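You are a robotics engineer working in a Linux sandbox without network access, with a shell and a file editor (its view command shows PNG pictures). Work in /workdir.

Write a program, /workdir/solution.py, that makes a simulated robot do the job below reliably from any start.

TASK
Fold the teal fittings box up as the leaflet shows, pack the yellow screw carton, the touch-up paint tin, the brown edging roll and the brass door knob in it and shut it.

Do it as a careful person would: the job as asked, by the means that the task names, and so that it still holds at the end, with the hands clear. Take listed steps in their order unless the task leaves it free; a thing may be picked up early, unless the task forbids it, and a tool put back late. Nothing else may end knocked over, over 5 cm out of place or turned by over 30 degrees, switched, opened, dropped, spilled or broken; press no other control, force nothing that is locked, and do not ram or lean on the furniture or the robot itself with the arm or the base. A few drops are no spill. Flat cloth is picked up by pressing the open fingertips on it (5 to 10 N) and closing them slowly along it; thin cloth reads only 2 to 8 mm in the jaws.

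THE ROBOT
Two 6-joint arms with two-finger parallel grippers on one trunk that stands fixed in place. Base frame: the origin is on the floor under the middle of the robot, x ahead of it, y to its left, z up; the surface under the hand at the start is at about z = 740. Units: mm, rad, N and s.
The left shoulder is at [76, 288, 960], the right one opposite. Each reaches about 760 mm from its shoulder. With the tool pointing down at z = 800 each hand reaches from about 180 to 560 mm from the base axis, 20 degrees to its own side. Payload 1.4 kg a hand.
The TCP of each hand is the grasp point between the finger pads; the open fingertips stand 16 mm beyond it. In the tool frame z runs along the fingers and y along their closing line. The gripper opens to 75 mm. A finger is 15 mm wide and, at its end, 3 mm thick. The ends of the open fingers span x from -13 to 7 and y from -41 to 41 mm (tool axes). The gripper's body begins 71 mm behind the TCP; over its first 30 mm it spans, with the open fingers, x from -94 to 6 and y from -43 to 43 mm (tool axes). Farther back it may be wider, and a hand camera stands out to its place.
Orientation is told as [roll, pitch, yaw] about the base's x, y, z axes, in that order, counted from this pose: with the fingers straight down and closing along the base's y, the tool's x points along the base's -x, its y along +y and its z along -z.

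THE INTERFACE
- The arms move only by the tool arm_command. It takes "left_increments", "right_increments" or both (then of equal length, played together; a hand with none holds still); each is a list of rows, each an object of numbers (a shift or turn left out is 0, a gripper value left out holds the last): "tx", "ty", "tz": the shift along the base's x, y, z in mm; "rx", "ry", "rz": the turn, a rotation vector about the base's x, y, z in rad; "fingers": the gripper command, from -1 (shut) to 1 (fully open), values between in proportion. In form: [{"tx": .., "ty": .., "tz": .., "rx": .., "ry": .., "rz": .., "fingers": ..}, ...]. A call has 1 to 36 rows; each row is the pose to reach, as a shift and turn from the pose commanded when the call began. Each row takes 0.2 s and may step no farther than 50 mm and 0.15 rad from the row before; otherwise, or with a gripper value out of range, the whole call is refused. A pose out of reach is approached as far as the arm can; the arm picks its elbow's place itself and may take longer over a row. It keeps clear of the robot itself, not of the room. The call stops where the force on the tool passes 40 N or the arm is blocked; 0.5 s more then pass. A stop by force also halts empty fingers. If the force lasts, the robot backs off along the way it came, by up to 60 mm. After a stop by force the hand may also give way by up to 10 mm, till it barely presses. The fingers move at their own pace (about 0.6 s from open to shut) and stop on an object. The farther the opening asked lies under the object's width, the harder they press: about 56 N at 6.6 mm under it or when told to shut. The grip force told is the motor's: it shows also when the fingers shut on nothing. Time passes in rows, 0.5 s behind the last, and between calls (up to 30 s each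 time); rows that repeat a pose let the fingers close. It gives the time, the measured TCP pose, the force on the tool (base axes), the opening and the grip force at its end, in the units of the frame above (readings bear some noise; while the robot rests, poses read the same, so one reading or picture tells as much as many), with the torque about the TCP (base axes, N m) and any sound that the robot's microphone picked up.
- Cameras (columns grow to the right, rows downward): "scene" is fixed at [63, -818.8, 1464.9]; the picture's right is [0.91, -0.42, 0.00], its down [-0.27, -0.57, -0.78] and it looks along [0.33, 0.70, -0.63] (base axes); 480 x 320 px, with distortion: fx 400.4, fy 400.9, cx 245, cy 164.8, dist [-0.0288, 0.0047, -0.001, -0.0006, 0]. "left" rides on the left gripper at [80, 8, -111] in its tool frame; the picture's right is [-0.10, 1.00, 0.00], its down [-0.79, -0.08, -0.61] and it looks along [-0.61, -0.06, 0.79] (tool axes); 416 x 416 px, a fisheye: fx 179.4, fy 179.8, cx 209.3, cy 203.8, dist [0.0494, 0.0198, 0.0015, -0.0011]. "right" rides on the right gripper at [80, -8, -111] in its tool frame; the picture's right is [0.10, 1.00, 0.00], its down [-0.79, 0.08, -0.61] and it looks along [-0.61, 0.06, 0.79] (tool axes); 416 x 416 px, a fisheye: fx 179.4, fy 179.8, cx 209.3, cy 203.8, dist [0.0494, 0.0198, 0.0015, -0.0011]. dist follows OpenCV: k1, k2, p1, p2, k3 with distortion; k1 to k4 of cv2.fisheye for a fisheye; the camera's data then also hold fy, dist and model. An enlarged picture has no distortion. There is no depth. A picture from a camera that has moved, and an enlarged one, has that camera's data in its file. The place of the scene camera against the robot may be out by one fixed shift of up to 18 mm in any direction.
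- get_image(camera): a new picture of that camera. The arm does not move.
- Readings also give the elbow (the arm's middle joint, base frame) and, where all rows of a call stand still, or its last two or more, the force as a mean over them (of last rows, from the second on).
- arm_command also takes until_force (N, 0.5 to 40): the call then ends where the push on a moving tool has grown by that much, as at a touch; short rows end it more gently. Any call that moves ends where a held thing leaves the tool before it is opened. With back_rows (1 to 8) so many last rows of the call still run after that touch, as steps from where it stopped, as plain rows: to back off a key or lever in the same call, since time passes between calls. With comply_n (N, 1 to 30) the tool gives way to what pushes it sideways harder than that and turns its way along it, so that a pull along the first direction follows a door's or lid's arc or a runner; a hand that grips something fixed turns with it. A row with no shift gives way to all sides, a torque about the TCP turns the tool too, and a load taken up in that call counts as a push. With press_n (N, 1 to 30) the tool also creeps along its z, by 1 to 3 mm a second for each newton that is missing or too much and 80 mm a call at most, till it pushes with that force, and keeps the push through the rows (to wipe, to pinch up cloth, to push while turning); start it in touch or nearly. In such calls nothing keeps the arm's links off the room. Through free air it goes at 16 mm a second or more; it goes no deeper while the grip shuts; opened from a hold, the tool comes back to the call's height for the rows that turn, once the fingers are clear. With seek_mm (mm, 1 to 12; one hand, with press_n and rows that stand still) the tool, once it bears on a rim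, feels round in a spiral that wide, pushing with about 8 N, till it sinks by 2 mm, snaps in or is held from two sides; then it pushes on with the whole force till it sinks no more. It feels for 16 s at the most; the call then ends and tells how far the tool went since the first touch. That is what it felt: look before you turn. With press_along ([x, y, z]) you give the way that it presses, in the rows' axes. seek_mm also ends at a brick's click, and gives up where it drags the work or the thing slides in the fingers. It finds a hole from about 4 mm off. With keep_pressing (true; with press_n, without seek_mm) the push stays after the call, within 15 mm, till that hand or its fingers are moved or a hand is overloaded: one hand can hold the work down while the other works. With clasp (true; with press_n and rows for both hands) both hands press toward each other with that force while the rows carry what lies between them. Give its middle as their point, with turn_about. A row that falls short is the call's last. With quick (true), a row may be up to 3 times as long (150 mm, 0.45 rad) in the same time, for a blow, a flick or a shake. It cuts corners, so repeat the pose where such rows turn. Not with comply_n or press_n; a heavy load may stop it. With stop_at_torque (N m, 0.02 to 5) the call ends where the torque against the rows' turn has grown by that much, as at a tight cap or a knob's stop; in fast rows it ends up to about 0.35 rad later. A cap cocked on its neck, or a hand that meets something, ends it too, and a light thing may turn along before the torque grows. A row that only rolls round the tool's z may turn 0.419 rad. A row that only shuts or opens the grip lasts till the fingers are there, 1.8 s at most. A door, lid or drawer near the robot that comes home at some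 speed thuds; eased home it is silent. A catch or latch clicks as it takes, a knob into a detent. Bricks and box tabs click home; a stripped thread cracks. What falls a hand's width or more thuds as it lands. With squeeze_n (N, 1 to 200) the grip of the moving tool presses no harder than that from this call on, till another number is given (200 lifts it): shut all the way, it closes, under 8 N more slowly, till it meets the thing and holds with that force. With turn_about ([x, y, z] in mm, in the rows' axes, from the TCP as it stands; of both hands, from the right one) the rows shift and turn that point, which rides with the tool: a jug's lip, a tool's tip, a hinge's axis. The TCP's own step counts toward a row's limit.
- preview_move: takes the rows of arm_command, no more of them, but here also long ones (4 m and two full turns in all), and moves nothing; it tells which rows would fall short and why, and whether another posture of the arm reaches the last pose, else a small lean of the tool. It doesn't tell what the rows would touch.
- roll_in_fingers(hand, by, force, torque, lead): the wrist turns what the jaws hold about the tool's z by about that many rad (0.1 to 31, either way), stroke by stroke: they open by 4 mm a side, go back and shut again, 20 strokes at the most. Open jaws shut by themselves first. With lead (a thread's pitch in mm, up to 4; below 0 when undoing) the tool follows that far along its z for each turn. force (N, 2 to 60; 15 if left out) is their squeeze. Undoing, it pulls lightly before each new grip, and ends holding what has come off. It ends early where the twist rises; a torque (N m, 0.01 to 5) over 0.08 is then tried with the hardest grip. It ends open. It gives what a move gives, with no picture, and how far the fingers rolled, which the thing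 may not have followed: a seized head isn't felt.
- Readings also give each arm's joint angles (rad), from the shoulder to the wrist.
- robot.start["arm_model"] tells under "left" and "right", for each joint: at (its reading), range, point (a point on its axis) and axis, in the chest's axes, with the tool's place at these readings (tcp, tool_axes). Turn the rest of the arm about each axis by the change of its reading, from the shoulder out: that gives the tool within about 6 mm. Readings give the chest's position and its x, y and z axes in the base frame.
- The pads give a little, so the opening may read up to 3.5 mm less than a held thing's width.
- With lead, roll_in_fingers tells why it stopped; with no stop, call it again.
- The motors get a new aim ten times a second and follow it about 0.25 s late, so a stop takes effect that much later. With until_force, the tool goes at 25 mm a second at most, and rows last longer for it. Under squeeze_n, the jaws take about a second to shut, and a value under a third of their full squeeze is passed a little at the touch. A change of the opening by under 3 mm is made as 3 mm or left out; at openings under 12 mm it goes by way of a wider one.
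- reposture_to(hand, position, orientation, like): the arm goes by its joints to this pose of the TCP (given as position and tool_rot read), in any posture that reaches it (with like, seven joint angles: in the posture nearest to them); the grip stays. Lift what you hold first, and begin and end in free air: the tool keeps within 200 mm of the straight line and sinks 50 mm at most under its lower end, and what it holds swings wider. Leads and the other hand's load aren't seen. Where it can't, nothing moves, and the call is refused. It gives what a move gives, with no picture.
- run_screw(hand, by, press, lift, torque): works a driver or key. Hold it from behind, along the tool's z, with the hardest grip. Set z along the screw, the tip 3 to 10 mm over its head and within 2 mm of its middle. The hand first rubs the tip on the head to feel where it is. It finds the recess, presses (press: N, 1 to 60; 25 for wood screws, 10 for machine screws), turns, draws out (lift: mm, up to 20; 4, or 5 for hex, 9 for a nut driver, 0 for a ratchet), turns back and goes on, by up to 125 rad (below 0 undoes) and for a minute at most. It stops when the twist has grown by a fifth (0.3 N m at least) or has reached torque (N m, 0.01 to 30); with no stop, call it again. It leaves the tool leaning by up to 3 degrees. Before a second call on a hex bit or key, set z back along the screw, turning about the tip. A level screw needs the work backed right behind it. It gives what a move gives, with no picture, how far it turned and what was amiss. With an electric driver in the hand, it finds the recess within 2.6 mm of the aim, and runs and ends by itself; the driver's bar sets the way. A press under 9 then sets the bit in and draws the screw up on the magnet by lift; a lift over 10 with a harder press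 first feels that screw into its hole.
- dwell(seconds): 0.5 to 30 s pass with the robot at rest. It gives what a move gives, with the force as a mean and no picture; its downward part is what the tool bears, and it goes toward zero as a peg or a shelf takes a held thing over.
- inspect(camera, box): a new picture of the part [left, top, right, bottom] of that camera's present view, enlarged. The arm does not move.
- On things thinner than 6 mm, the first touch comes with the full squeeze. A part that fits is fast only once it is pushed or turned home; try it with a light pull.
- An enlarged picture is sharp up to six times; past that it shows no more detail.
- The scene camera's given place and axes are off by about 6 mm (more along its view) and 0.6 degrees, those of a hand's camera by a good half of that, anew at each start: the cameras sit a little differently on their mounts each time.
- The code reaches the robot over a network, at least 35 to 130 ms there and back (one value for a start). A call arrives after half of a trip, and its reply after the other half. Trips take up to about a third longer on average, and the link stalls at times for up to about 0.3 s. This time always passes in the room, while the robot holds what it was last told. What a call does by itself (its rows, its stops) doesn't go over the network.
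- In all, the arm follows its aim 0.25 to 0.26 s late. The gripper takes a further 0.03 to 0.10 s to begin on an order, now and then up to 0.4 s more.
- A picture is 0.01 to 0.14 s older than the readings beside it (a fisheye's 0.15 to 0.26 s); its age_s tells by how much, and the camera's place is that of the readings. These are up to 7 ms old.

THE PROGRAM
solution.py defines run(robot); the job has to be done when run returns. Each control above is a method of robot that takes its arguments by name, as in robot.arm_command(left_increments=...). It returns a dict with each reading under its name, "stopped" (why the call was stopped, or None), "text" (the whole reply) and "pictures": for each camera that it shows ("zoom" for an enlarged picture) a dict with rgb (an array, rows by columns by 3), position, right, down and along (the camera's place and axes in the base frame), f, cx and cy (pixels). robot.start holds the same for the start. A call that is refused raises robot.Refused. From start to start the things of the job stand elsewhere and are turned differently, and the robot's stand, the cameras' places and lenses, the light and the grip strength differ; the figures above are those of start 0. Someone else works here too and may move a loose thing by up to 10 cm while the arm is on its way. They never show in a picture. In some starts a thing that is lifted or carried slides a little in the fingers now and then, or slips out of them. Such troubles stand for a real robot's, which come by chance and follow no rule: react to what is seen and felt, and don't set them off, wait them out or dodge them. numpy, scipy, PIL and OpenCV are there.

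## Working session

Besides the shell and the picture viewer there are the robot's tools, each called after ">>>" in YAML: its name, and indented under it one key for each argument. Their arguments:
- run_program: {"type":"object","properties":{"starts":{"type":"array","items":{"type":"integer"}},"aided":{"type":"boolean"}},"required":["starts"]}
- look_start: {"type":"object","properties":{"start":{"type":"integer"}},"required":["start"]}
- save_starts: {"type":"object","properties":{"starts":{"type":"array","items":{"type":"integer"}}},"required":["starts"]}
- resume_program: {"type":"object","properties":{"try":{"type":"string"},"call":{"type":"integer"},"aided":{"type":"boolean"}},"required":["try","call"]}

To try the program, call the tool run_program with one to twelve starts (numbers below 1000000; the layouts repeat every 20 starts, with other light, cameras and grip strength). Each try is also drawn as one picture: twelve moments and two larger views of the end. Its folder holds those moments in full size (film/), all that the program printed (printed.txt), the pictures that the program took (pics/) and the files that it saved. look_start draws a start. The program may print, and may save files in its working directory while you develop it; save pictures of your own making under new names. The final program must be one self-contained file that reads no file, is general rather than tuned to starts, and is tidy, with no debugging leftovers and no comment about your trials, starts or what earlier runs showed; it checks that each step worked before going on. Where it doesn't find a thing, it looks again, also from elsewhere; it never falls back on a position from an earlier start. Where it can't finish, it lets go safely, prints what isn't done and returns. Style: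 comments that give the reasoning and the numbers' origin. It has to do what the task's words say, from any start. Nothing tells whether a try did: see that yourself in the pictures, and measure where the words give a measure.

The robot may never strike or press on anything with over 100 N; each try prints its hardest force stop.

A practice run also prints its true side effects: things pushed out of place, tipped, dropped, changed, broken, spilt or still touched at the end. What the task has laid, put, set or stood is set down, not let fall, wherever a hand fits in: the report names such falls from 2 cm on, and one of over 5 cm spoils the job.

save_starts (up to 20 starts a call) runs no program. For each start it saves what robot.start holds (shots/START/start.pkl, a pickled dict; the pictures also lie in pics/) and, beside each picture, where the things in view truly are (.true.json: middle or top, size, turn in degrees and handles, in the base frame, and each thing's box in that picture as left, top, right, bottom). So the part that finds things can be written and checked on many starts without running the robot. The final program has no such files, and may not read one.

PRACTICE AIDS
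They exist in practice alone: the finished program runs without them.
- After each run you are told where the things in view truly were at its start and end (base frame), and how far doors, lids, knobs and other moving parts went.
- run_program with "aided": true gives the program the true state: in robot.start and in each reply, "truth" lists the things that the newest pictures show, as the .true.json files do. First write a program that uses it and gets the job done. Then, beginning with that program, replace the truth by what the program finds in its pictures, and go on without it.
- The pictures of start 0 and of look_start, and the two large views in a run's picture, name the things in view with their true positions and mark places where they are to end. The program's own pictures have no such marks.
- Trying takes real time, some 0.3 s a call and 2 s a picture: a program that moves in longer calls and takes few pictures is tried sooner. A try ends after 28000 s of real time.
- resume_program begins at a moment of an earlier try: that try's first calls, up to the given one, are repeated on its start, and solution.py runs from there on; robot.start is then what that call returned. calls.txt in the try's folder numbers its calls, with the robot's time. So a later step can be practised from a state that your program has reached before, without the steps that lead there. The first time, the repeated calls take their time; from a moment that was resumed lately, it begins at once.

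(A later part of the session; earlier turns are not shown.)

```bash
cd /workdir; ls; ls src dev; wc src/*.py
```

```text
__pycache__
dev
pics
runs
shots
solution.py
src
start0
dev:
D.pkl
a.png
aa.pkl
aa.py
aa2.py
aa3.py
aa4.py
aa5.py
aa6.py
aa7.py
b.png
ck.py
ckload.py
ctl0.py
ctl1.py
dbg.py
devlog.py
dry.py
dry2.py
e1.py
e2.py
e3.py
e4.py
e5.py
e6.py
e7.py
e8.py
e9.py
e9b.py
ed.py
fake.py
geo.py
inside.py
jl.py
jl2.py
kin0.py
last.py
lg.py
lib0.py
load.py
m_left.png
m_right.png
m_scene.png
mk.sh
model.py
mont.py
odd.py
pairs.pkl
pr.py
pr2.py
prim.py
probe1.py
probe1a.py
probe1b.py
probe1c.py
probe1d.py
probe2.py
r1.py
r2.py
r3.py
reg.py
rep.py
s1.py
sheet.py
sides.py
summ.py
t1.py
t10.py
t2.py
t3.py
t4.py
t5.py
t6.py
t7.py
t8.py
t9.py
tb.py
tv.py
v1.py
v2.py
v3.py
v4.py
v5.py
v6.py
v7.py
v8.py
vis0.py
why.py
xa.py
xb.py
xl.py
xr.py
xrun.sh

src:
build.sh
p1_base.py
p2_arm.py
p3_box.py
p4_eyes.py
p5_room.py
p6_worker.py
p7_moves.py
p8_job.py
   113    506   3521 src/p1_base.py
   221   1435  11612 src/p2_arm.py
   139    882   6997 src/p3_box.py
   320   2100  17934 src/p4_eyes.py
   210   1500  11223 src/p5_room.py
   233   1308  11515 src/p6_worker.py
   299   2097  14685 src/p7_moves.py
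   645   3479  33751 src/p8_job.py
  2180  13307 111238 total
```

```bash
cd /workdir; cat src/p7_moves.py
```

```text
# ---------------------------------------------------------------- the moves, in the box's frame

# A crease keeps about 0.64 (fold - 12) degrees of a fold that is held for 10 s, so square takes a fold of 146.
OVERFOLD, HOLD_SECONDS, SQUARE = 146, 10, 86
WING_SECONDS = 25                           # a wing under 83 degrees would land on the side; the longer hold adds 3
DONE_FROM = 79                              # the next panels push a crease the rest of the way
FLIPS = (1, -1)


def across_crease(flip, tilt):
    """Fingers down and closing across a crease; flip says which way along it they face."""
    return pointing(90 - 90 * flip, tilt)


def face_grip(part, angles, angle, radius, flip, tilt, along=0):
    """The fingers on both faces of a panel folded by an angle, coming from its free edge, leaning by tilt."""
    return (crease_frame(part, angles) @ rot(0, angle) @ shift(along, radius, 0) @ rot(0, -90)
            @ across_crease(flip, tilt))


# A flat panel can't be gripped.  One finger presses on its neighbour, the other stands on the table
# beyond its edge; squeezing and rolling about the first lifts that edge.
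LYING_BELOW = 3.5


def prise_pose(part, flip, tilt, roll, gap):
    inner_finger = shift(0, PANELS[part].length - 68, CARD / 2 + 4 * sind(tilt))
    return PANELS[part].hinge @ inner_finger @ rot(0, roll) @ shift(0, gap / 2, 0) @ across_crease(flip, tilt)


def prise_options(part, angles):
    card, choices = card_points(angles), []
    for flip, tilt in itertools.product(FLIPS, (0, 4, 8, 15, 22)):
        poses = [prise_pose(part, flip, tilt, roll, 75) for roll in (0, 26)]
        # Leaning more than 8 degrees, the finger is apt to slip off an edge that lies on the table.
        cost = abs(tilt - 5) / (2 if angles[part] < LYING_BELOW else 4)
        choices += options(BOTH, poses + [raised(poses[0], 50)], 75, card, cost, (flip, tilt))
    return choices


# Lower than 50 degrees the hand would lie on the table, so a low panel is taken at that slope, by a
# finger slid under its edge as deep as the table allows, and is then folded only far enough for a deep grip.
LOWEST_GRIP, PRISE_BELOW, SHALLOW_BELOW, GRIP_GAP = 50, 13, 35, 26


def fold_plan(part, angle, flip, tilt, along):
    """The grip's radius, the poses of the way in, and the angles to grip at, fold to and let go at."""
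    length, slope = PANELS[part].length, max(angle, LOWEST_GRIP)
    # A finger that scrapes the table jams, so part of the room under the edge is left free.
    depth = min(22, (0.7 * length * sind(angle) - 2) / sind(slope) - 5 * sind(tilt))
    shallow = angle < SHALLOW_BELOW
    edge = shift(along, length * cosd(angle), length * sind(angle))
    entry = edge @ rot(0, slope) @ shift(0, -depth, shallow * (GRIP_GAP / 2 - 3)) @ rot(0, -90) @ across_crease(flip, tilt)
    if shallow:
        offsets = [(0, 14, 30), (0, 14, 0), (0, 0, 0)]
    else:
        offsets = np.outer([depth + 25, depth + 8, 0], [0, cosd(slope), sind(slope)])
    way_in = PANELS[part].hinge @ shift(*np.transpose(offsets)) @ entry
    return length - depth, way_in, (slope, 95, 55) if shallow else (slope, OVERFOLD, 88)


def fold_options(part, angles):
    card, choices = card_points(angles, moved_by([part])), []
    for flip, tilt, along in itertools.product(FLIPS, (0, 15, 25, 32, 38, 44), (0, -16, 16)):
        radius, way_in, (start, top, _) = fold_plan(part, angles[part], flip, tilt, along)
        poses = [way_in[0], *face_grip(part, FLAT, sweep(start, top, 25), radius, flip, tilt, along)]
        # A shallow grip holds less card the more it leans.
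        cost = tilt / 6 + max(tilt - 38, 0) if angles[part] < SHALLOW_BELOW else tilt / 25
        choices += options(BOTH, poses, GRIP_GAP, card, cost + abs(along) / 8, (flip, tilt, along))
    return choices


def panel_options(part, angles):
    return (prise_options if angles[part] < PRISE_BELOW else fold_options)(part, angles)


def handle(part, angles, flip, tilt):
    """A raised side is the box's handle.  It stays as the grip leaves it, and has to lean out for the wing to pass."""
    angle = 87 if angles[part] > 70 else max(angles[part], LOWEST_GRIP)
    off_the_lid = -40 * PANELS[part].hinge[0, 0] * (angles['back wall'] > 60)
    return face_grip(part, FLAT, angle, 25.5, flip, tilt, off_the_lid)


def handle_options(parts, angles, sides=BOTH):
    choices = []
    for part, flip, tilt in itertools.product(parts, FLIPS, (-15, 0, 15, 30)):
        grip = handle(part, angles, flip, tilt)
        choices += options(sides, [grip, backed(grip, 45)], 40, card_points(angles, moved_by([part])),
                           abs(tilt - 10) / 8, (part, grip))
    return choices


def ear_grip(part, angles, angle, flip, tilt):
    """An ear is gripped from above, 38 mm out, so that the hand turns about an upright axis."""
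    return face_grip(part, angles, angle, 38, flip, tilt)


def ear_options(part, angles, side):
    card, choices = card_points(angles, [part]), []
    upward = np.sign(crease_frame(part, angles)[2, 0])
    # Where the wrist can't turn all the way, the grip starts ahead by a lead and pulls the ear into line.
    for flip, lean, lead in itertools.product(FLIPS, (-20, -10, 0, 10, 20), (0, 15, 30)):
        tilt, start = lean - 90 * flip * upward, max(angles[part], lead)
        poses = ear_grip(part, angles, np.linspace(start, OVERFOLD, 6), flip, tilt)
        choices += options([side], [backed(poses[0], 45), *poses, backed(poses[3], 60)], 30, card,
                           (abs(lean) + lead) / 10, (flip, tilt, start))
    return choices


# The front wall, its top and the inner wall curl up together.  The tray is tipped to lift their free edge for a grip.
TIPPED = shift(76.5, 0, 1) @ rot(1, 9) @ shift(-76.5, 0, 0)


# Their angles when gripped, when held in the fold and when let go.
CURL_START, CURL_TOP, CURL_END = np.array([(17, 11, 23), (60, 11, 25), (31, 2, 10)])
CURL_GAP = 40


def front_angles(numbers):
    return dict(zip(FRONT, np.transpose(numbers)))


def curl_grip(numbers, flip, tilt):
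    angles = front_angles(numbers)
    return face_grip('inner wall', angles, angles['inner wall'], 26, flip, tilt, along=-20)


def curl_entry(angles, flip, tilt):
    """From afar, with the fingers on either side of the lifted edge, and with the lower finger touching it."""
    edge = apply(TIPPED @ panel_frame('inner wall', angles), [-178.7, -20, CARD / 2])
    pose = make_pose(curl_grip(CURL_START, flip, tilt)[:3, :3], edge)
    slope = CURL_START.sum()
    inward, upward = np.array([cosd(slope), 0, -sind(slope)]), np.array([sind(slope), 0, cosd(slope)])
    return [shift(*depth * inward + rise * upward) @ pose for depth, rise in ((-25, 4), (22, 4), (22, CURL_GAP / 2 - 2))]


def curl_options(angles):
    card, choices = card_points(angles, FRONT), []
    for flip, tilt in itertools.product(FLIPS, (0, 10, 20, 30)):
        poses = [*curl_entry(angles, flip, tilt), *curl_grip([CURL_START, CURL_TOP], flip, tilt),
                 backed(curl_grip(CURL_END, flip, tilt), 30)]
        choices += options([RIGHT], poses, CURL_GAP, card, tilt / 5, (flip, tilt))
    return choices


# How the three creases share a growing turn when the inner wall is pushed from outside.
ROLL = np.array([(60, 12, 21), (86, 19, 30), (90, 26, 43), (90, 30, 55)])
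ROLLING_V, ROLLING_TILT = -66, 20
OVERLAP = 14                                # the finger does not slide on card, so it keeps the leverage that it starts with
PINCH_HEIGHT = 24
BASE_PRESS = shift(35, 25, CARD) @ pointing(-30, 8, -24)
WALL_PRESS = shift(-70.5, 68, 54) @ pointing(-10, -2, -14)     # the tips' long side lies across the wall


def rolling_way(numbers):
    """One finger pushes the inner wall up and over, first by its edge, then by its face; the other comes to lie outside."""
    wall, total = panel_frame('inner wall', front_angles(numbers)), sum(numbers)
    edge, to_crease, inward = apply(wall, [-178.7, ROLLING_V, CARD / 2]), wall[:3, 0], wall[:3, 2]
    hand = pointing(90, ROLLING_TILT, -np.interp(total, [60, 170], [20, 0]))
    along_fingers, toward_lid = hand[:3, 2], -hand[:3, 1]
    finger = edge + (OVERLAP * along_fingers - 4 * toward_lid if total < 80 else OVERLAP * to_crease - 3.5 * inward)
    gap = min(np.interp(total, [150, 175], [0, 50]), max(finger[0] + 76.5 + 13, 0))
    return shift(*finger - toward_lid * gap / 2) @ hand, gap, inward * np.interp(total, [16, 130, 170], [0.8, 2.5, 5])


def rolling_ways(angles):
    if angles['wall top'] + angles['inner wall'] > 85:
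        return [hooking_way(angle) for angle in sweep(angles['front wall'], 90, 8)]
    start = np.minimum([angles[part] for part in FRONT], ROLL[-2])
    stations = np.vstack([start, np.maximum(ROLL, start)])
    return [rolling_way(numbers) for a, b in zip(stations, stations[1:])
            for numbers in np.linspace(a, b, int((b - a).sum() / 8) + 1, endpoint=False)] + [rolling_way(ROLL[-1])]


def hooking_way(angle):
    """Once the inner wall is bent right over, the outer finger swings the front wall up by its top corner."""
    hand = pointing(90, ROLLING_TILT, -np.interp(angle, [65, 90], [30, 8]))
    corner = apply(panel_frame('front wall', {'front wall': angle}), [-124.6, ROLLING_V, 0])
    return shift(*corner + 10 * hand[:3, 2] - 20 * hand[:3, 1]) @ hand, 40, 3.5 * np.array([sind(angle), 0, cosd(angle)])


def straddle(height, gap):
    """The fingers on either side of both walls; the outer one stays off the front wall till they close."""
    outer = np.interp(gap, [24, 37, 47], [-1.5, -8, -12])
    return shift(-76.5 + outer + gap / 2, ROLLING_V, height) @ pointing(90, ROLLING_TILT)


def straddling_gap(height):
    """Any wider, the inner wall would swing back up; any narrower, the fingers would stick on the walls."""
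    return np.interp(height, [24, 44], [37, 47])


def back_angles(total):
    return {'back wall': np.minimum(total, 90), 'lid': np.maximum(total - 90, 0)}


BACK_LIFT = 75


def back_grip(angles, total, flip, tilt):
    """The left wing is the handle for the lid and the back wall."""
    return face_grip('left wing', {**angles, **back_angles(total)}, angles['left wing'], 20, flip, tilt)


def back_options(angles):
    card, choices = card_points(angles, moved_by(BACK)), []
    for flip, tilt in itertools.product(FLIPS, (-30, -20, -10, 0, 10, 20, 30)):
        poses = back_grip(angles, np.linspace(0, BACK_LIFT, 4), flip, tilt)
        choices += options([LEFT], [backed(poses[0], 45), *poses], 30, card, abs(tilt) / 10, (flip, tilt))
    return choices


GRIP_HEIGHT = 9                             # of the fingertips over a thing's underside
PACKING_TILT = 20
Grip = namedtuple('Grip', 'pose width')


def pick_options(thing, card, packing):
    """In the thing's own frame.  For packing there is one lean, and the carton is taken across its width."""
    walls = card[card[:, 2] > GRIP_HEIGHT]
    if len(thing.near.half) == 1:
        ways = [(heading, thing.width) for heading in range(0, 360, 20)]
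    else:
        ways = [(heading, 2 * thing.near.half[heading % 180 == 0]) for heading in range(0, 360, 180 if packing else 90)]
    choices = []
    for (heading, width), tilt in itertools.product(ways, [PACKING_TILT] if packing else (20, 10, 30, 0, 38, -12, -24)):
        pose = shift(0, 0, GRIP_HEIGHT) @ pointing(heading, tilt)
        gap = min(width + 24, 75)
        cramped = 8 - norm(apply(pose, hand_centres(gap)[:FINGER_BALLS])[:, None] - walls).min(initial=8)
        choices += options(BOTH, [pose, raised(pose, 65)], gap, card,
                           abs(tilt - 15) / 5 + (width - thing.width) / 2 + 5 * cramped, Grip(pose, width))
    return choices


def slot_options(thing, angles, side):
    """The left pair is gripped along the box and the right pair across it: there the fingers have room."""
    card, choices = card_points(angles), []
    for heading in (-90, 90) if thing.slot[1] > 0 else (0, 180):
        grip = shift(*thing.slot, CARD + 0.5 + GRIP_HEIGHT) @ pointing(heading, PACKING_TILT)
        choices += options([side], [grip, raised(grip, 62)], thing.width + 9, card, 0, grip)
    return choices


PUSH_V, FLAP_V = 40, -50
BENT_FROM = 28                              # a lid with more set than this gives way sooner than the back wall
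TUCKED_FROM = 168                           # the turn of the lid at which the flap's edge is below the wall's top


def lid_push(total, start):
    """Shut fingers push the lid up by its far edge and then down by its face; the back wall takes most of the turn first.

    A lid that has been bent before is pushed next to its crease, till the wall stands."""
    turned = total - sum(map(start.get, BACK))
    wall = min(88 + 2 * np.clip((total - 140) / 15, 0, 1), start['back wall'] + 0.85 * turned)
    lid = panel_frame('lid', {'back wall': wall, 'lid': total - wall})
    if start['lid'] > BENT_FROM:
        hand = pointing(-90, 15, -np.clip(130 - total, 8, 45))
        wall_stands = min(total - turned + (88 - start['back wall']) / 0.85, 144)
        place = np.interp(total, [wall_stands, 150], [145, 215])
    else:
        hand = pointing(-90, np.interp(total, [15, 95], [38, 15]), -np.interp(total, [15, 95, 170], [35, 5, 8]))
        if total <= 90:
            return shift(*apply(lid, [269, PUSH_V, 0]) + 20 * hand[:3, 2] + 4.5 * hand[:3, 1]) @ hand
        place = np.interp(total, [90, 150], [248, 215])
    return shift(*apply(lid, [place, PUSH_V, 0]) + 3 * sind(total) * hand[:3, 1]) @ hand


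LID_PRESS = lid_push(180, FLAT)


def flap_push(u, z):
    return shift(u, FLAP_V, z) @ pointing(90, 0, -35)


# Bending the lid takes more force than the table's friction holds.
BACKSTOP = shift(0, 40, 0) @ flap_push(-81, 35)


def one_option(side, poses, gap=0):
    return [Option(side, np.array(poses), gap, AMPLE, 0, None)]


# Where the box (x, y, yaw) leaves the arms most room on a clear table, for each part of the work.
SIDES_PLACE, FRONT_PLACE, LID_PLACE, CLOSING_PLACE = (380, 0, 0), (430, 30, 38), (290, -120, 45), (385, -10, 45)
EARS_PLACE = {LEFT: (415, 0, 13), RIGHT: (415, 0, -13)}
PLACE_STEPS = np.array(list(itertools.product(np.arange(-30, 91, 15), np.arange(-90, 121, 30), np.arange(-30, 31, 7.5))))


def locking_needs():
    rolling = [rolling_way(numbers)[0] for numbers in (CURL_END, *ROLL[1::2])] + [straddle(PINCH_HEIGHT, 10)]
    return [one_option(RIGHT, rolling, 30), one_option(LEFT, [BASE_PRESS, WALL_PRESS, raised(WALL_PRESS, 40)])]


def shutting_needs(angles):
    start = angles['back wall'] + angles['lid']
    return [one_option(LEFT, [lid_push(total, angles) for total in np.linspace(start, 180, 6)]),
            one_option(RIGHT, [BACKSTOP, flap_push(-95, 76), flap_push(-60, 62)])]
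```

```bash
cd /workdir; sed -n 1,330p src/p8_job.py
```

```text
# ---------------------------------------------------------------- the job

COMFORT = 4                                 # mm of margin with which a move is made without more ado
SKEWED_CARD = 6.5                           # the most that the fingers read with one card between them
DOUBLE_WALL = 9                             # what they read with two walls and an ear between them
THING_SQUEEZE, PINCH_SQUEEZE = 25, 18
EMPTY_BELOW = 10                            # the fingers' reading with no thing between them
INSIDE = (62, 85)                           # how far from the box's middle (u, v) a thing's middle can lie in it


def pressing(newtons):
    return 0, 0, -newtons


class Job(Worker):
    def __init__(self, robot):
        super().__init__(robot)
        self.holds = {}                     # side: the part of the box that this hand holds
        self.carried = None                 # the arm, the thing's name and the grip on it
        self.in_vain = []                   # the hands and choices tried since a panel last rose
        self.packed = []
        self.locked = self.wing_caught = False

    # ------------------------------------------------------------ trying, and trying again

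    def until(self, what, done, step, tries):
        """Repeat a step, which goes by what was last seen, until it has worked."""
        upset = False
        for _ in range(tries):
            try:
                if upset:
                    self.recover()
                    upset = False
                if done():
                    return
                step()
            except Trouble as trouble:
                print(f'{what}: {trouble}')
                self.room.barred += trouble.barred
                upset = True
        if upset or not done():
            raise GiveUp(what)

    def release_all(self):
        """Stop pushing, put back what is carried, open the fingers and draw the hands out."""
        if self.carried:
            arm, name, grip = self.carried
            self.motion.call('dwell', seconds=1)        # if it has slipped out, the fingers need that long to meet
            if arm.width > EMPTY_BELOW:
                pose = table_pose(*self.room.things[name]) @ grip
                self.travel(arm, raised(pose, 65))
                self.put(pose, 75)
            else:
                del self.room.things[name]
            self.carried = None
        self.holds.clear()
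        # Of two arms that all but touch, the robot lets only the upper one rise, and only away from the other.
        arms = sorted(self.arms.values(), key=lambda arm: -self.from_other(arm)[1][2])
        for arm in arms:
            apart, outward = self.from_other(arm)
            aside = shift(*np.maximum(outward, [-1, -1, 0]) * np.clip(ARMS_APART - apart, 0, 11))
            tip, gap = aside @ arm.tip(), min(arm.width + 20, 75)
            if tip[2, 3] < TABLE + 100 or arm.width < 70:
                far = max(35, TABLE + WALL_TOP + 15 - tip[2, 3])
                away = max(backed(tip, far), raised(tip, far), key=lambda pose: min(self.room.clearance(arm.side, pose, gap), 0))
                self.move(arm, [Way(tip), Way(raised(tip, 3), gap), Way(raised(tip, 3)), Way(aside @ away)], step=12, squeeze=200)
        for arm in arms:
            self.rest(arm)

    def recover(self):
        self.release_all()
        self.find_box()

    def best(self, choices, beside=None):
        """The arm and the choice of the best option; a hand that isn't needed makes way."""
        option, rating = self.choose(choices, beside=beside)
        if rating < -15:
            raise Trouble('there is no room for the hand')
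        if beside is None:
            self.rest(self.arms[-option.side])
        return self.arms[option.side], option.choice

    # ------------------------------------------------------------ holding and moving the box

    def grip_card(self, arm, pose):
        self.move(arm, self.way(pose, 0), step=5, hold=4)
        if not EMPTY_JAWS < arm.width < SKEWED_CARD:
            raise Trouble(f'the {arm.name} fingers read {arm.width:.1f} mm, not a card')

    def let_go(self, arm):
        self.holds.pop(arm.side, None)
        pose = arm.aim()
        self.move(arm, [Way(pose, 24), Way(pose), Way(backed(pose, 30)), Way(backed(pose, 60), 75)], step=16)

    def travel(self, arm, goal, gap=None):
        if arm.side in self.holds:
            self.let_go(arm)
        super().travel(arm, goal, gap)

    def take_hold(self, choices):
        arm, (part, grip) = self.best(choices)
        self.hover(arm, backed(grip, 38), 40)
        self.move(arm, self.way(grip), step=13)
        self.grip_card(arm, grip)
        self.holds[arm.side] = part

    def side_grips(self, side):
        return handle_options([SIDE_NEXT_TO[side]], self.box.angles, [side])

    def grips_beside(self, choices):
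        """The other hand's grips on the side next to it, each no freer than it leaves the best of these options."""
        return [grip._replace(free=min(grip.free, self.choose(choices, beside=self.box.pose @ grip.poses[0])[1]))
                for grip in self.side_grips(-choices[0].side)]

    def hold_for(self, choices):
        """For a move of one hand, have the other keep the box still."""
        holder, grips = self.arms[-choices[0].side], self.grips_beside(choices)
        if (self.holds.get(holder.side) != SIDE_NEXT_TO[holder.side]
                or self.choose(choices, beside=holder.aim())[1] < min(COMFORT, self.choose(grips)[1] - 2)):
            self.take_hold(grips)
        return holder

    def comfort(self, needs, places):
        """At each place, how well the worst served need is served by its best option."""
        worst = np.full(len(places), float(AMPLE))
        for need in needs:
            best = np.full(len(places), -200.0)
            for option in sorted(need, key=lambda option: option.cost - option.free):
                # Only where it might do better than the options before it, and it would matter.
                open_ = best < np.minimum(worst, option.free - option.cost) - 1
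                if open_.any():
                    best[open_] = np.maximum(best[open_], self.rate(option, np.array(places)[open_], self.room.things))
            worst = np.minimum(worst, best)
        return worst

    def bring(self, nominal, needs, ahead=(), holder=None):
        """Unless the needs are met where the box is, carry it to where they are, and if possible those ahead too.

        A holder is the side of the hand that will hold the box for the first need; if it can, it also carries it."""
        if holder:
            needs = needs + [self.side_grips(holder)]
        raised_sides = [part for part in SIDES if self.box.angles[part] > SHALLOW_BELOW]
        for _ in range(3):
            start = self.box.place
            comfort = self.comfort(needs + [self.grips_beside(needs[0])] if holder else needs, [start])[0]
            if comfort >= COMFORT or not raised_sides:
                return
            places, card = nominal + PLACE_STEPS, card_points(self.box.angles)[::3]
            stations = [start[None], (start + places) / 2, places]
            handles = handle_options(raised_sides, self.box.angles)
            carrying = np.array([np.min(np.broadcast_arrays(*[self.rate(option, at, self.room.things) for at in stations]), 0)
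                                 for option in handles])
            now, midway, there = (self.room.distance(apply(table_pose(*at.T), card), self.room.things).min(1) - 10
                                  for at in stations)
            walls = apply(table_pose(*places.T), card[card[:, 2] >= min(40, card[:, 2].max())])
            # The base's middle stays 5 cm inside the table's edge; the lid's weight lies farther in.
            # The walls only just pass under the robot's block.
            margins = np.min([self.comfort(needs, places), carrying.max(0) + 5, there, midway - min(now[0] - 12, 0),
                              self.room.inside_edge(places) - 45, (walls[..., 0].min(1) - BLOCK[0] + 10) / 2], 0)
            later = np.clip(self.comfort(ahead, places), -8, 12) if ahead else 0
            best = np.argmax(2 * np.minimum(margins, 10) + later - norm(PLACE_STEPS * [1, 1, 3]) / 20)
            if margins[best] < comfort + 2:
                return
            wanted = [option.side == holder and option.choice[0] == SIDE_NEXT_TO[holder] for option in handles]
            option = handles[np.argmax(carrying[:, best] + 12 * np.array(wanted))]
            self.take_hold([option])
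            path = np.linspace(self.box.place, places[best], 8)
            # Without a slight push the arm's errors would lift the box off the table.
            self.move(self.arms[option.side], [Way(pose, None, pressing(2)) for pose in table_pose(*path.T) @ option.choice[1]],
                      step=16, turn=4, hold=1)
            self.eyes.expect_place(places[best], 8)
            self.look()

    # ------------------------------------------------------------ folding

    def working_on(self, part, result):
        """From here on the crease may be anywhere; the next look decides."""
        self.loose = Loose([part], np.arange(-3, 106, 3))
        self.eyes.expect(part, result, 5)

    def prise(self, part, arm, flip, tilt):
        def pose(roll, gap=75):
            return prise_pose(part, flip, tilt, roll, gap)

        level = -2.3                        # the outer finger stands a card's thickness lower
        # An edge that lies on the table slips off past 17 degrees; once the finger gets under it, it stays.
        rolls, squeeze, result = ((17,), 13, 6) if self.box.angles[part] < LYING_BELOW else ((12, 26), 11, 17)
        self.hover(arm, raised(pose(level), 45), 75)
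        self.move(arm, self.way(raised(pose(level), 12)))
        self.motion.settle(arm)
        self.working_on(part, result)
        self.move(arm, [self.way(pose(level)), self.way(pose(level), None, pressing(13))], step=6)
        self.move(arm, self.way(pose(level, 68), 0, pressing(19)), hold=5, squeeze=squeeze)
        # The more the hand rolls, the more its squeeze unloads the inner finger, which must not slide.
        for roll in rolls:
            self.move(arm, self.way(pose(roll, arm.width - 1), None, pressing(23)), turn=3.5)
        eased = raised(arm.tip(), 6)
        self.move(arm, [Way(eased, 75), Way(eased), self.way(raised(pose(0), 60))], squeeze=200)

    def fold(self, part, arm, *choice):
        self.hover(arm, fold_plan(part, self.box.angles[part], *choice)[1][0], GRIP_GAP)
        radius, way_in, (start, top, end) = fold_plan(part, self.box.angles[part], *choice)

        def grip(angle):
            return face_grip(part, FLAT, angle, radius, *choice)

        self.move(arm, self.way(way_in[1]))
        self.motion.settle(arm)
        self.working_on(part, 0.64 * (top - 12))
        self.move(arm, self.way(way_in[2]), step=7)
        self.crease(arm, grip, start, top, end, (top == OVERFOLD) * (WING_SECONDS if 'wing' in part else HOLD_SECONDS))

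    def crease(self, arm, grip, start, top, end, seconds):
        """Grip, fold, hold, and go back to about where the crease will stay before letting go."""
        self.grip_card(arm, grip(start))
        self.move(arm, self.ways(grip(sweep(start, top, 6))), step=15)
        if seconds:
            self.motion.call('dwell', seconds=seconds)
        self.move(arm, self.ways(grip(sweep(top, end, 6))), step=15)
        self.let_go(arm)

    def work_ahead(self, parts):
        """The needs of the steps that are left for these parts."""
        return [panel_options(part, {**self.box.angles, part: angle}) for part in parts for angle in (0, 17, 46)
                if angle > self.box.angles[part] - 10]

    def raise_panel(self, part, nominal, group):
        """One more step toward upright, for a side, a wing or the flap.  A way that got nowhere loses favour."""
        def choices():
            return [option._replace(cost=option.cost + 5 * self.in_vain.count((option.side, option.choice)))
                    for option in panel_options(part, self.box.angles)]

        self.bring(nominal, [choices()], self.work_ahead(group))
        before, (arm, choice) = self.box.angles[part], self.best(choices())
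        self.in_vain.append((arm.side, choice))
        (self.prise if before < PRISE_BELOW else self.fold)(part, arm, *choice)
        self.look()
        if self.box.angles[part] > before + 3:
            self.in_vain.clear()

    def fold_ear(self, part, side):
        self.bring(EARS_PLACE[side], [ear_options(ear, self.box.angles, side) for ear in EARS[side]
                                      if not self.is_folded(ear)], holder=-side)
        holder = self.hold_for(ear_options(part, self.box.angles, side))
        arm, (flip, tilt, start) = self.best(ear_options(part, self.box.angles, side), holder.aim())

        def grip(angle):
            return ear_grip(part, self.box.angles, angle, flip, tilt)

        def entry():
            return make_pose(grip(start)[:3, :3], grip(self.box.angles[part])[:3, 3])

        self.hover(arm, backed(entry(), 38), 44)
        self.move(arm, self.way(entry()), step=12)
        self.working_on(part, SQUARE)
        self.crease(arm, grip, start, OVERFOLD, 88, HOLD_SECONDS)
        self.look(4)

    def is_folded(self, part):
        return self.box.angles[part] >= DONE_FROM

    def total(self, parts):
        return sum(self.box.angles[part] for part in parts)

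    def working_on_front(self, result):
        self.loose = Loose(FRONT, [(wall, top, inner) for wall in range(0, 91, 10)
                                   for top, inner in ((0, 0), (8, 12), (12, 28), (18, 45), (25, 65), (45, 72))])
        for part, angle in front_angles(result).items():
            self.eyes.expect(part, angle, 5)

    def curl_front(self):
        """Give the front's three creases enough of a set for a finger to get under the inner wall."""
        self.bring(FRONT_PLACE, [curl_options(self.box.angles)] + locking_needs(), holder=LEFT)
        holder = self.hold_for(curl_options(self.box.angles))
        level = holder.aim()
        arm, choice = self.best(curl_options(self.box.angles), level)
        self.hover(arm, curl_entry(self.box.angles, *choice)[0], CURL_GAP)
        _, between, touching = curl_entry(self.box.angles, *choice)
        self.working_on_front(CURL_END)
        self.move(holder, Way(self.box.pose @ TIPPED @ np.linalg.inv(self.box.pose) @ level), step=8, turn=2.5, hold=1)
        self.move(arm, self.ways([between, touching]), step=10)
        self.motion.move({arm: self.way(curl_grip(CURL_START, *choice), 12), holder: Way(level)}, step=4, turn=2)
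        self.crease(arm, lambda numbers: curl_grip(numbers, *choice), CURL_START, CURL_TOP, CURL_END, HOLD_SECONDS)
        self.look()

    def press(self, arm, pose, newtons):
        self.hover(arm, raised(pose, 25), 0)
        self.move(arm, self.way(raised(pose, 8)), step=10)
        self.motion.settle(arm)
        self.move(arm, [self.way(pose), self.way(pose, None, pressing(newtons))], step=8, hold=1)

    def lift_off(self, arm):
        tip = arm.tip()
        self.move(arm, [Way(tip), Way(raised(tip, 70))], step=20)

    def roll_front(self, arm):
        """Roll the inner wall over and pinch it to the front wall."""
        rolling = rolling_ways(self.box.angles)
        first, gap, _ = rolling[0]
        beside = shift(-7 if gap else -18, 0, 3) @ first
        self.hover(arm, backed(beside, 40), gap)
        self.move(arm, self.way(beside), step=15)
        self.working_on_front((50, 12, 45))
        self.move(arm, [self.way(*way) for way in rolling], step=10)
        # The arm is soft, so the opening goes by the height that the fingers have truly got down to.
        for newtons in np.arange(3, 26, 2):
            height = min(arm.tip()[2, 3] - TABLE, 56)
            if height < PINCH_HEIGHT + 4:
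                break
            gap = straddling_gap(height - 6)
            self.move(arm, self.way(straddle(height - 6, gap), gap, pressing(newtons)), step=6)
        self.move(arm, [self.way(straddle(height, gap), gap, (3, 0, -5)) for gap in (30, 24, 19, 15)])
        self.move(arm, self.way(straddle(height, 10), 0), hold=4, squeeze=PINCH_SQUEEZE)
        # If the tabs meet the base too soon, the inner wall has to rise, which it can only while the pads are off it.
        for _ in range(4):
            if arm.width < DOUBLE_WALL + 2:
                break
            self.move(arm, self.way(straddle(height, arm.width), arm.width + 5), hold=1)
            self.move(arm, self.way(straddle(height + 2, 10), 0), hold=6, squeeze=2 * PINCH_SQUEEZE)
        if not DOUBLE_WALL - 2 < arm.width < DOUBLE_WALL + 9:
            raise Trouble(f'the fingers read {arm.width:.1f} mm, not the double wall')
        self.working_on_front((90, 55, 122))
        for part in SIDES + [ears[0] for ears in EARS.values()]:
            self.eyes.expect(part, 89, 2)

    def lock_front(self):
        """While one hand pinches the double wall, the other pushes its top down till the tabs click into their slots."""
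        left, right = self.arms[LEFT], self.arms[RIGHT]
        self.bring(FRONT_PLACE, locking_needs())
        self.rest(right)
```

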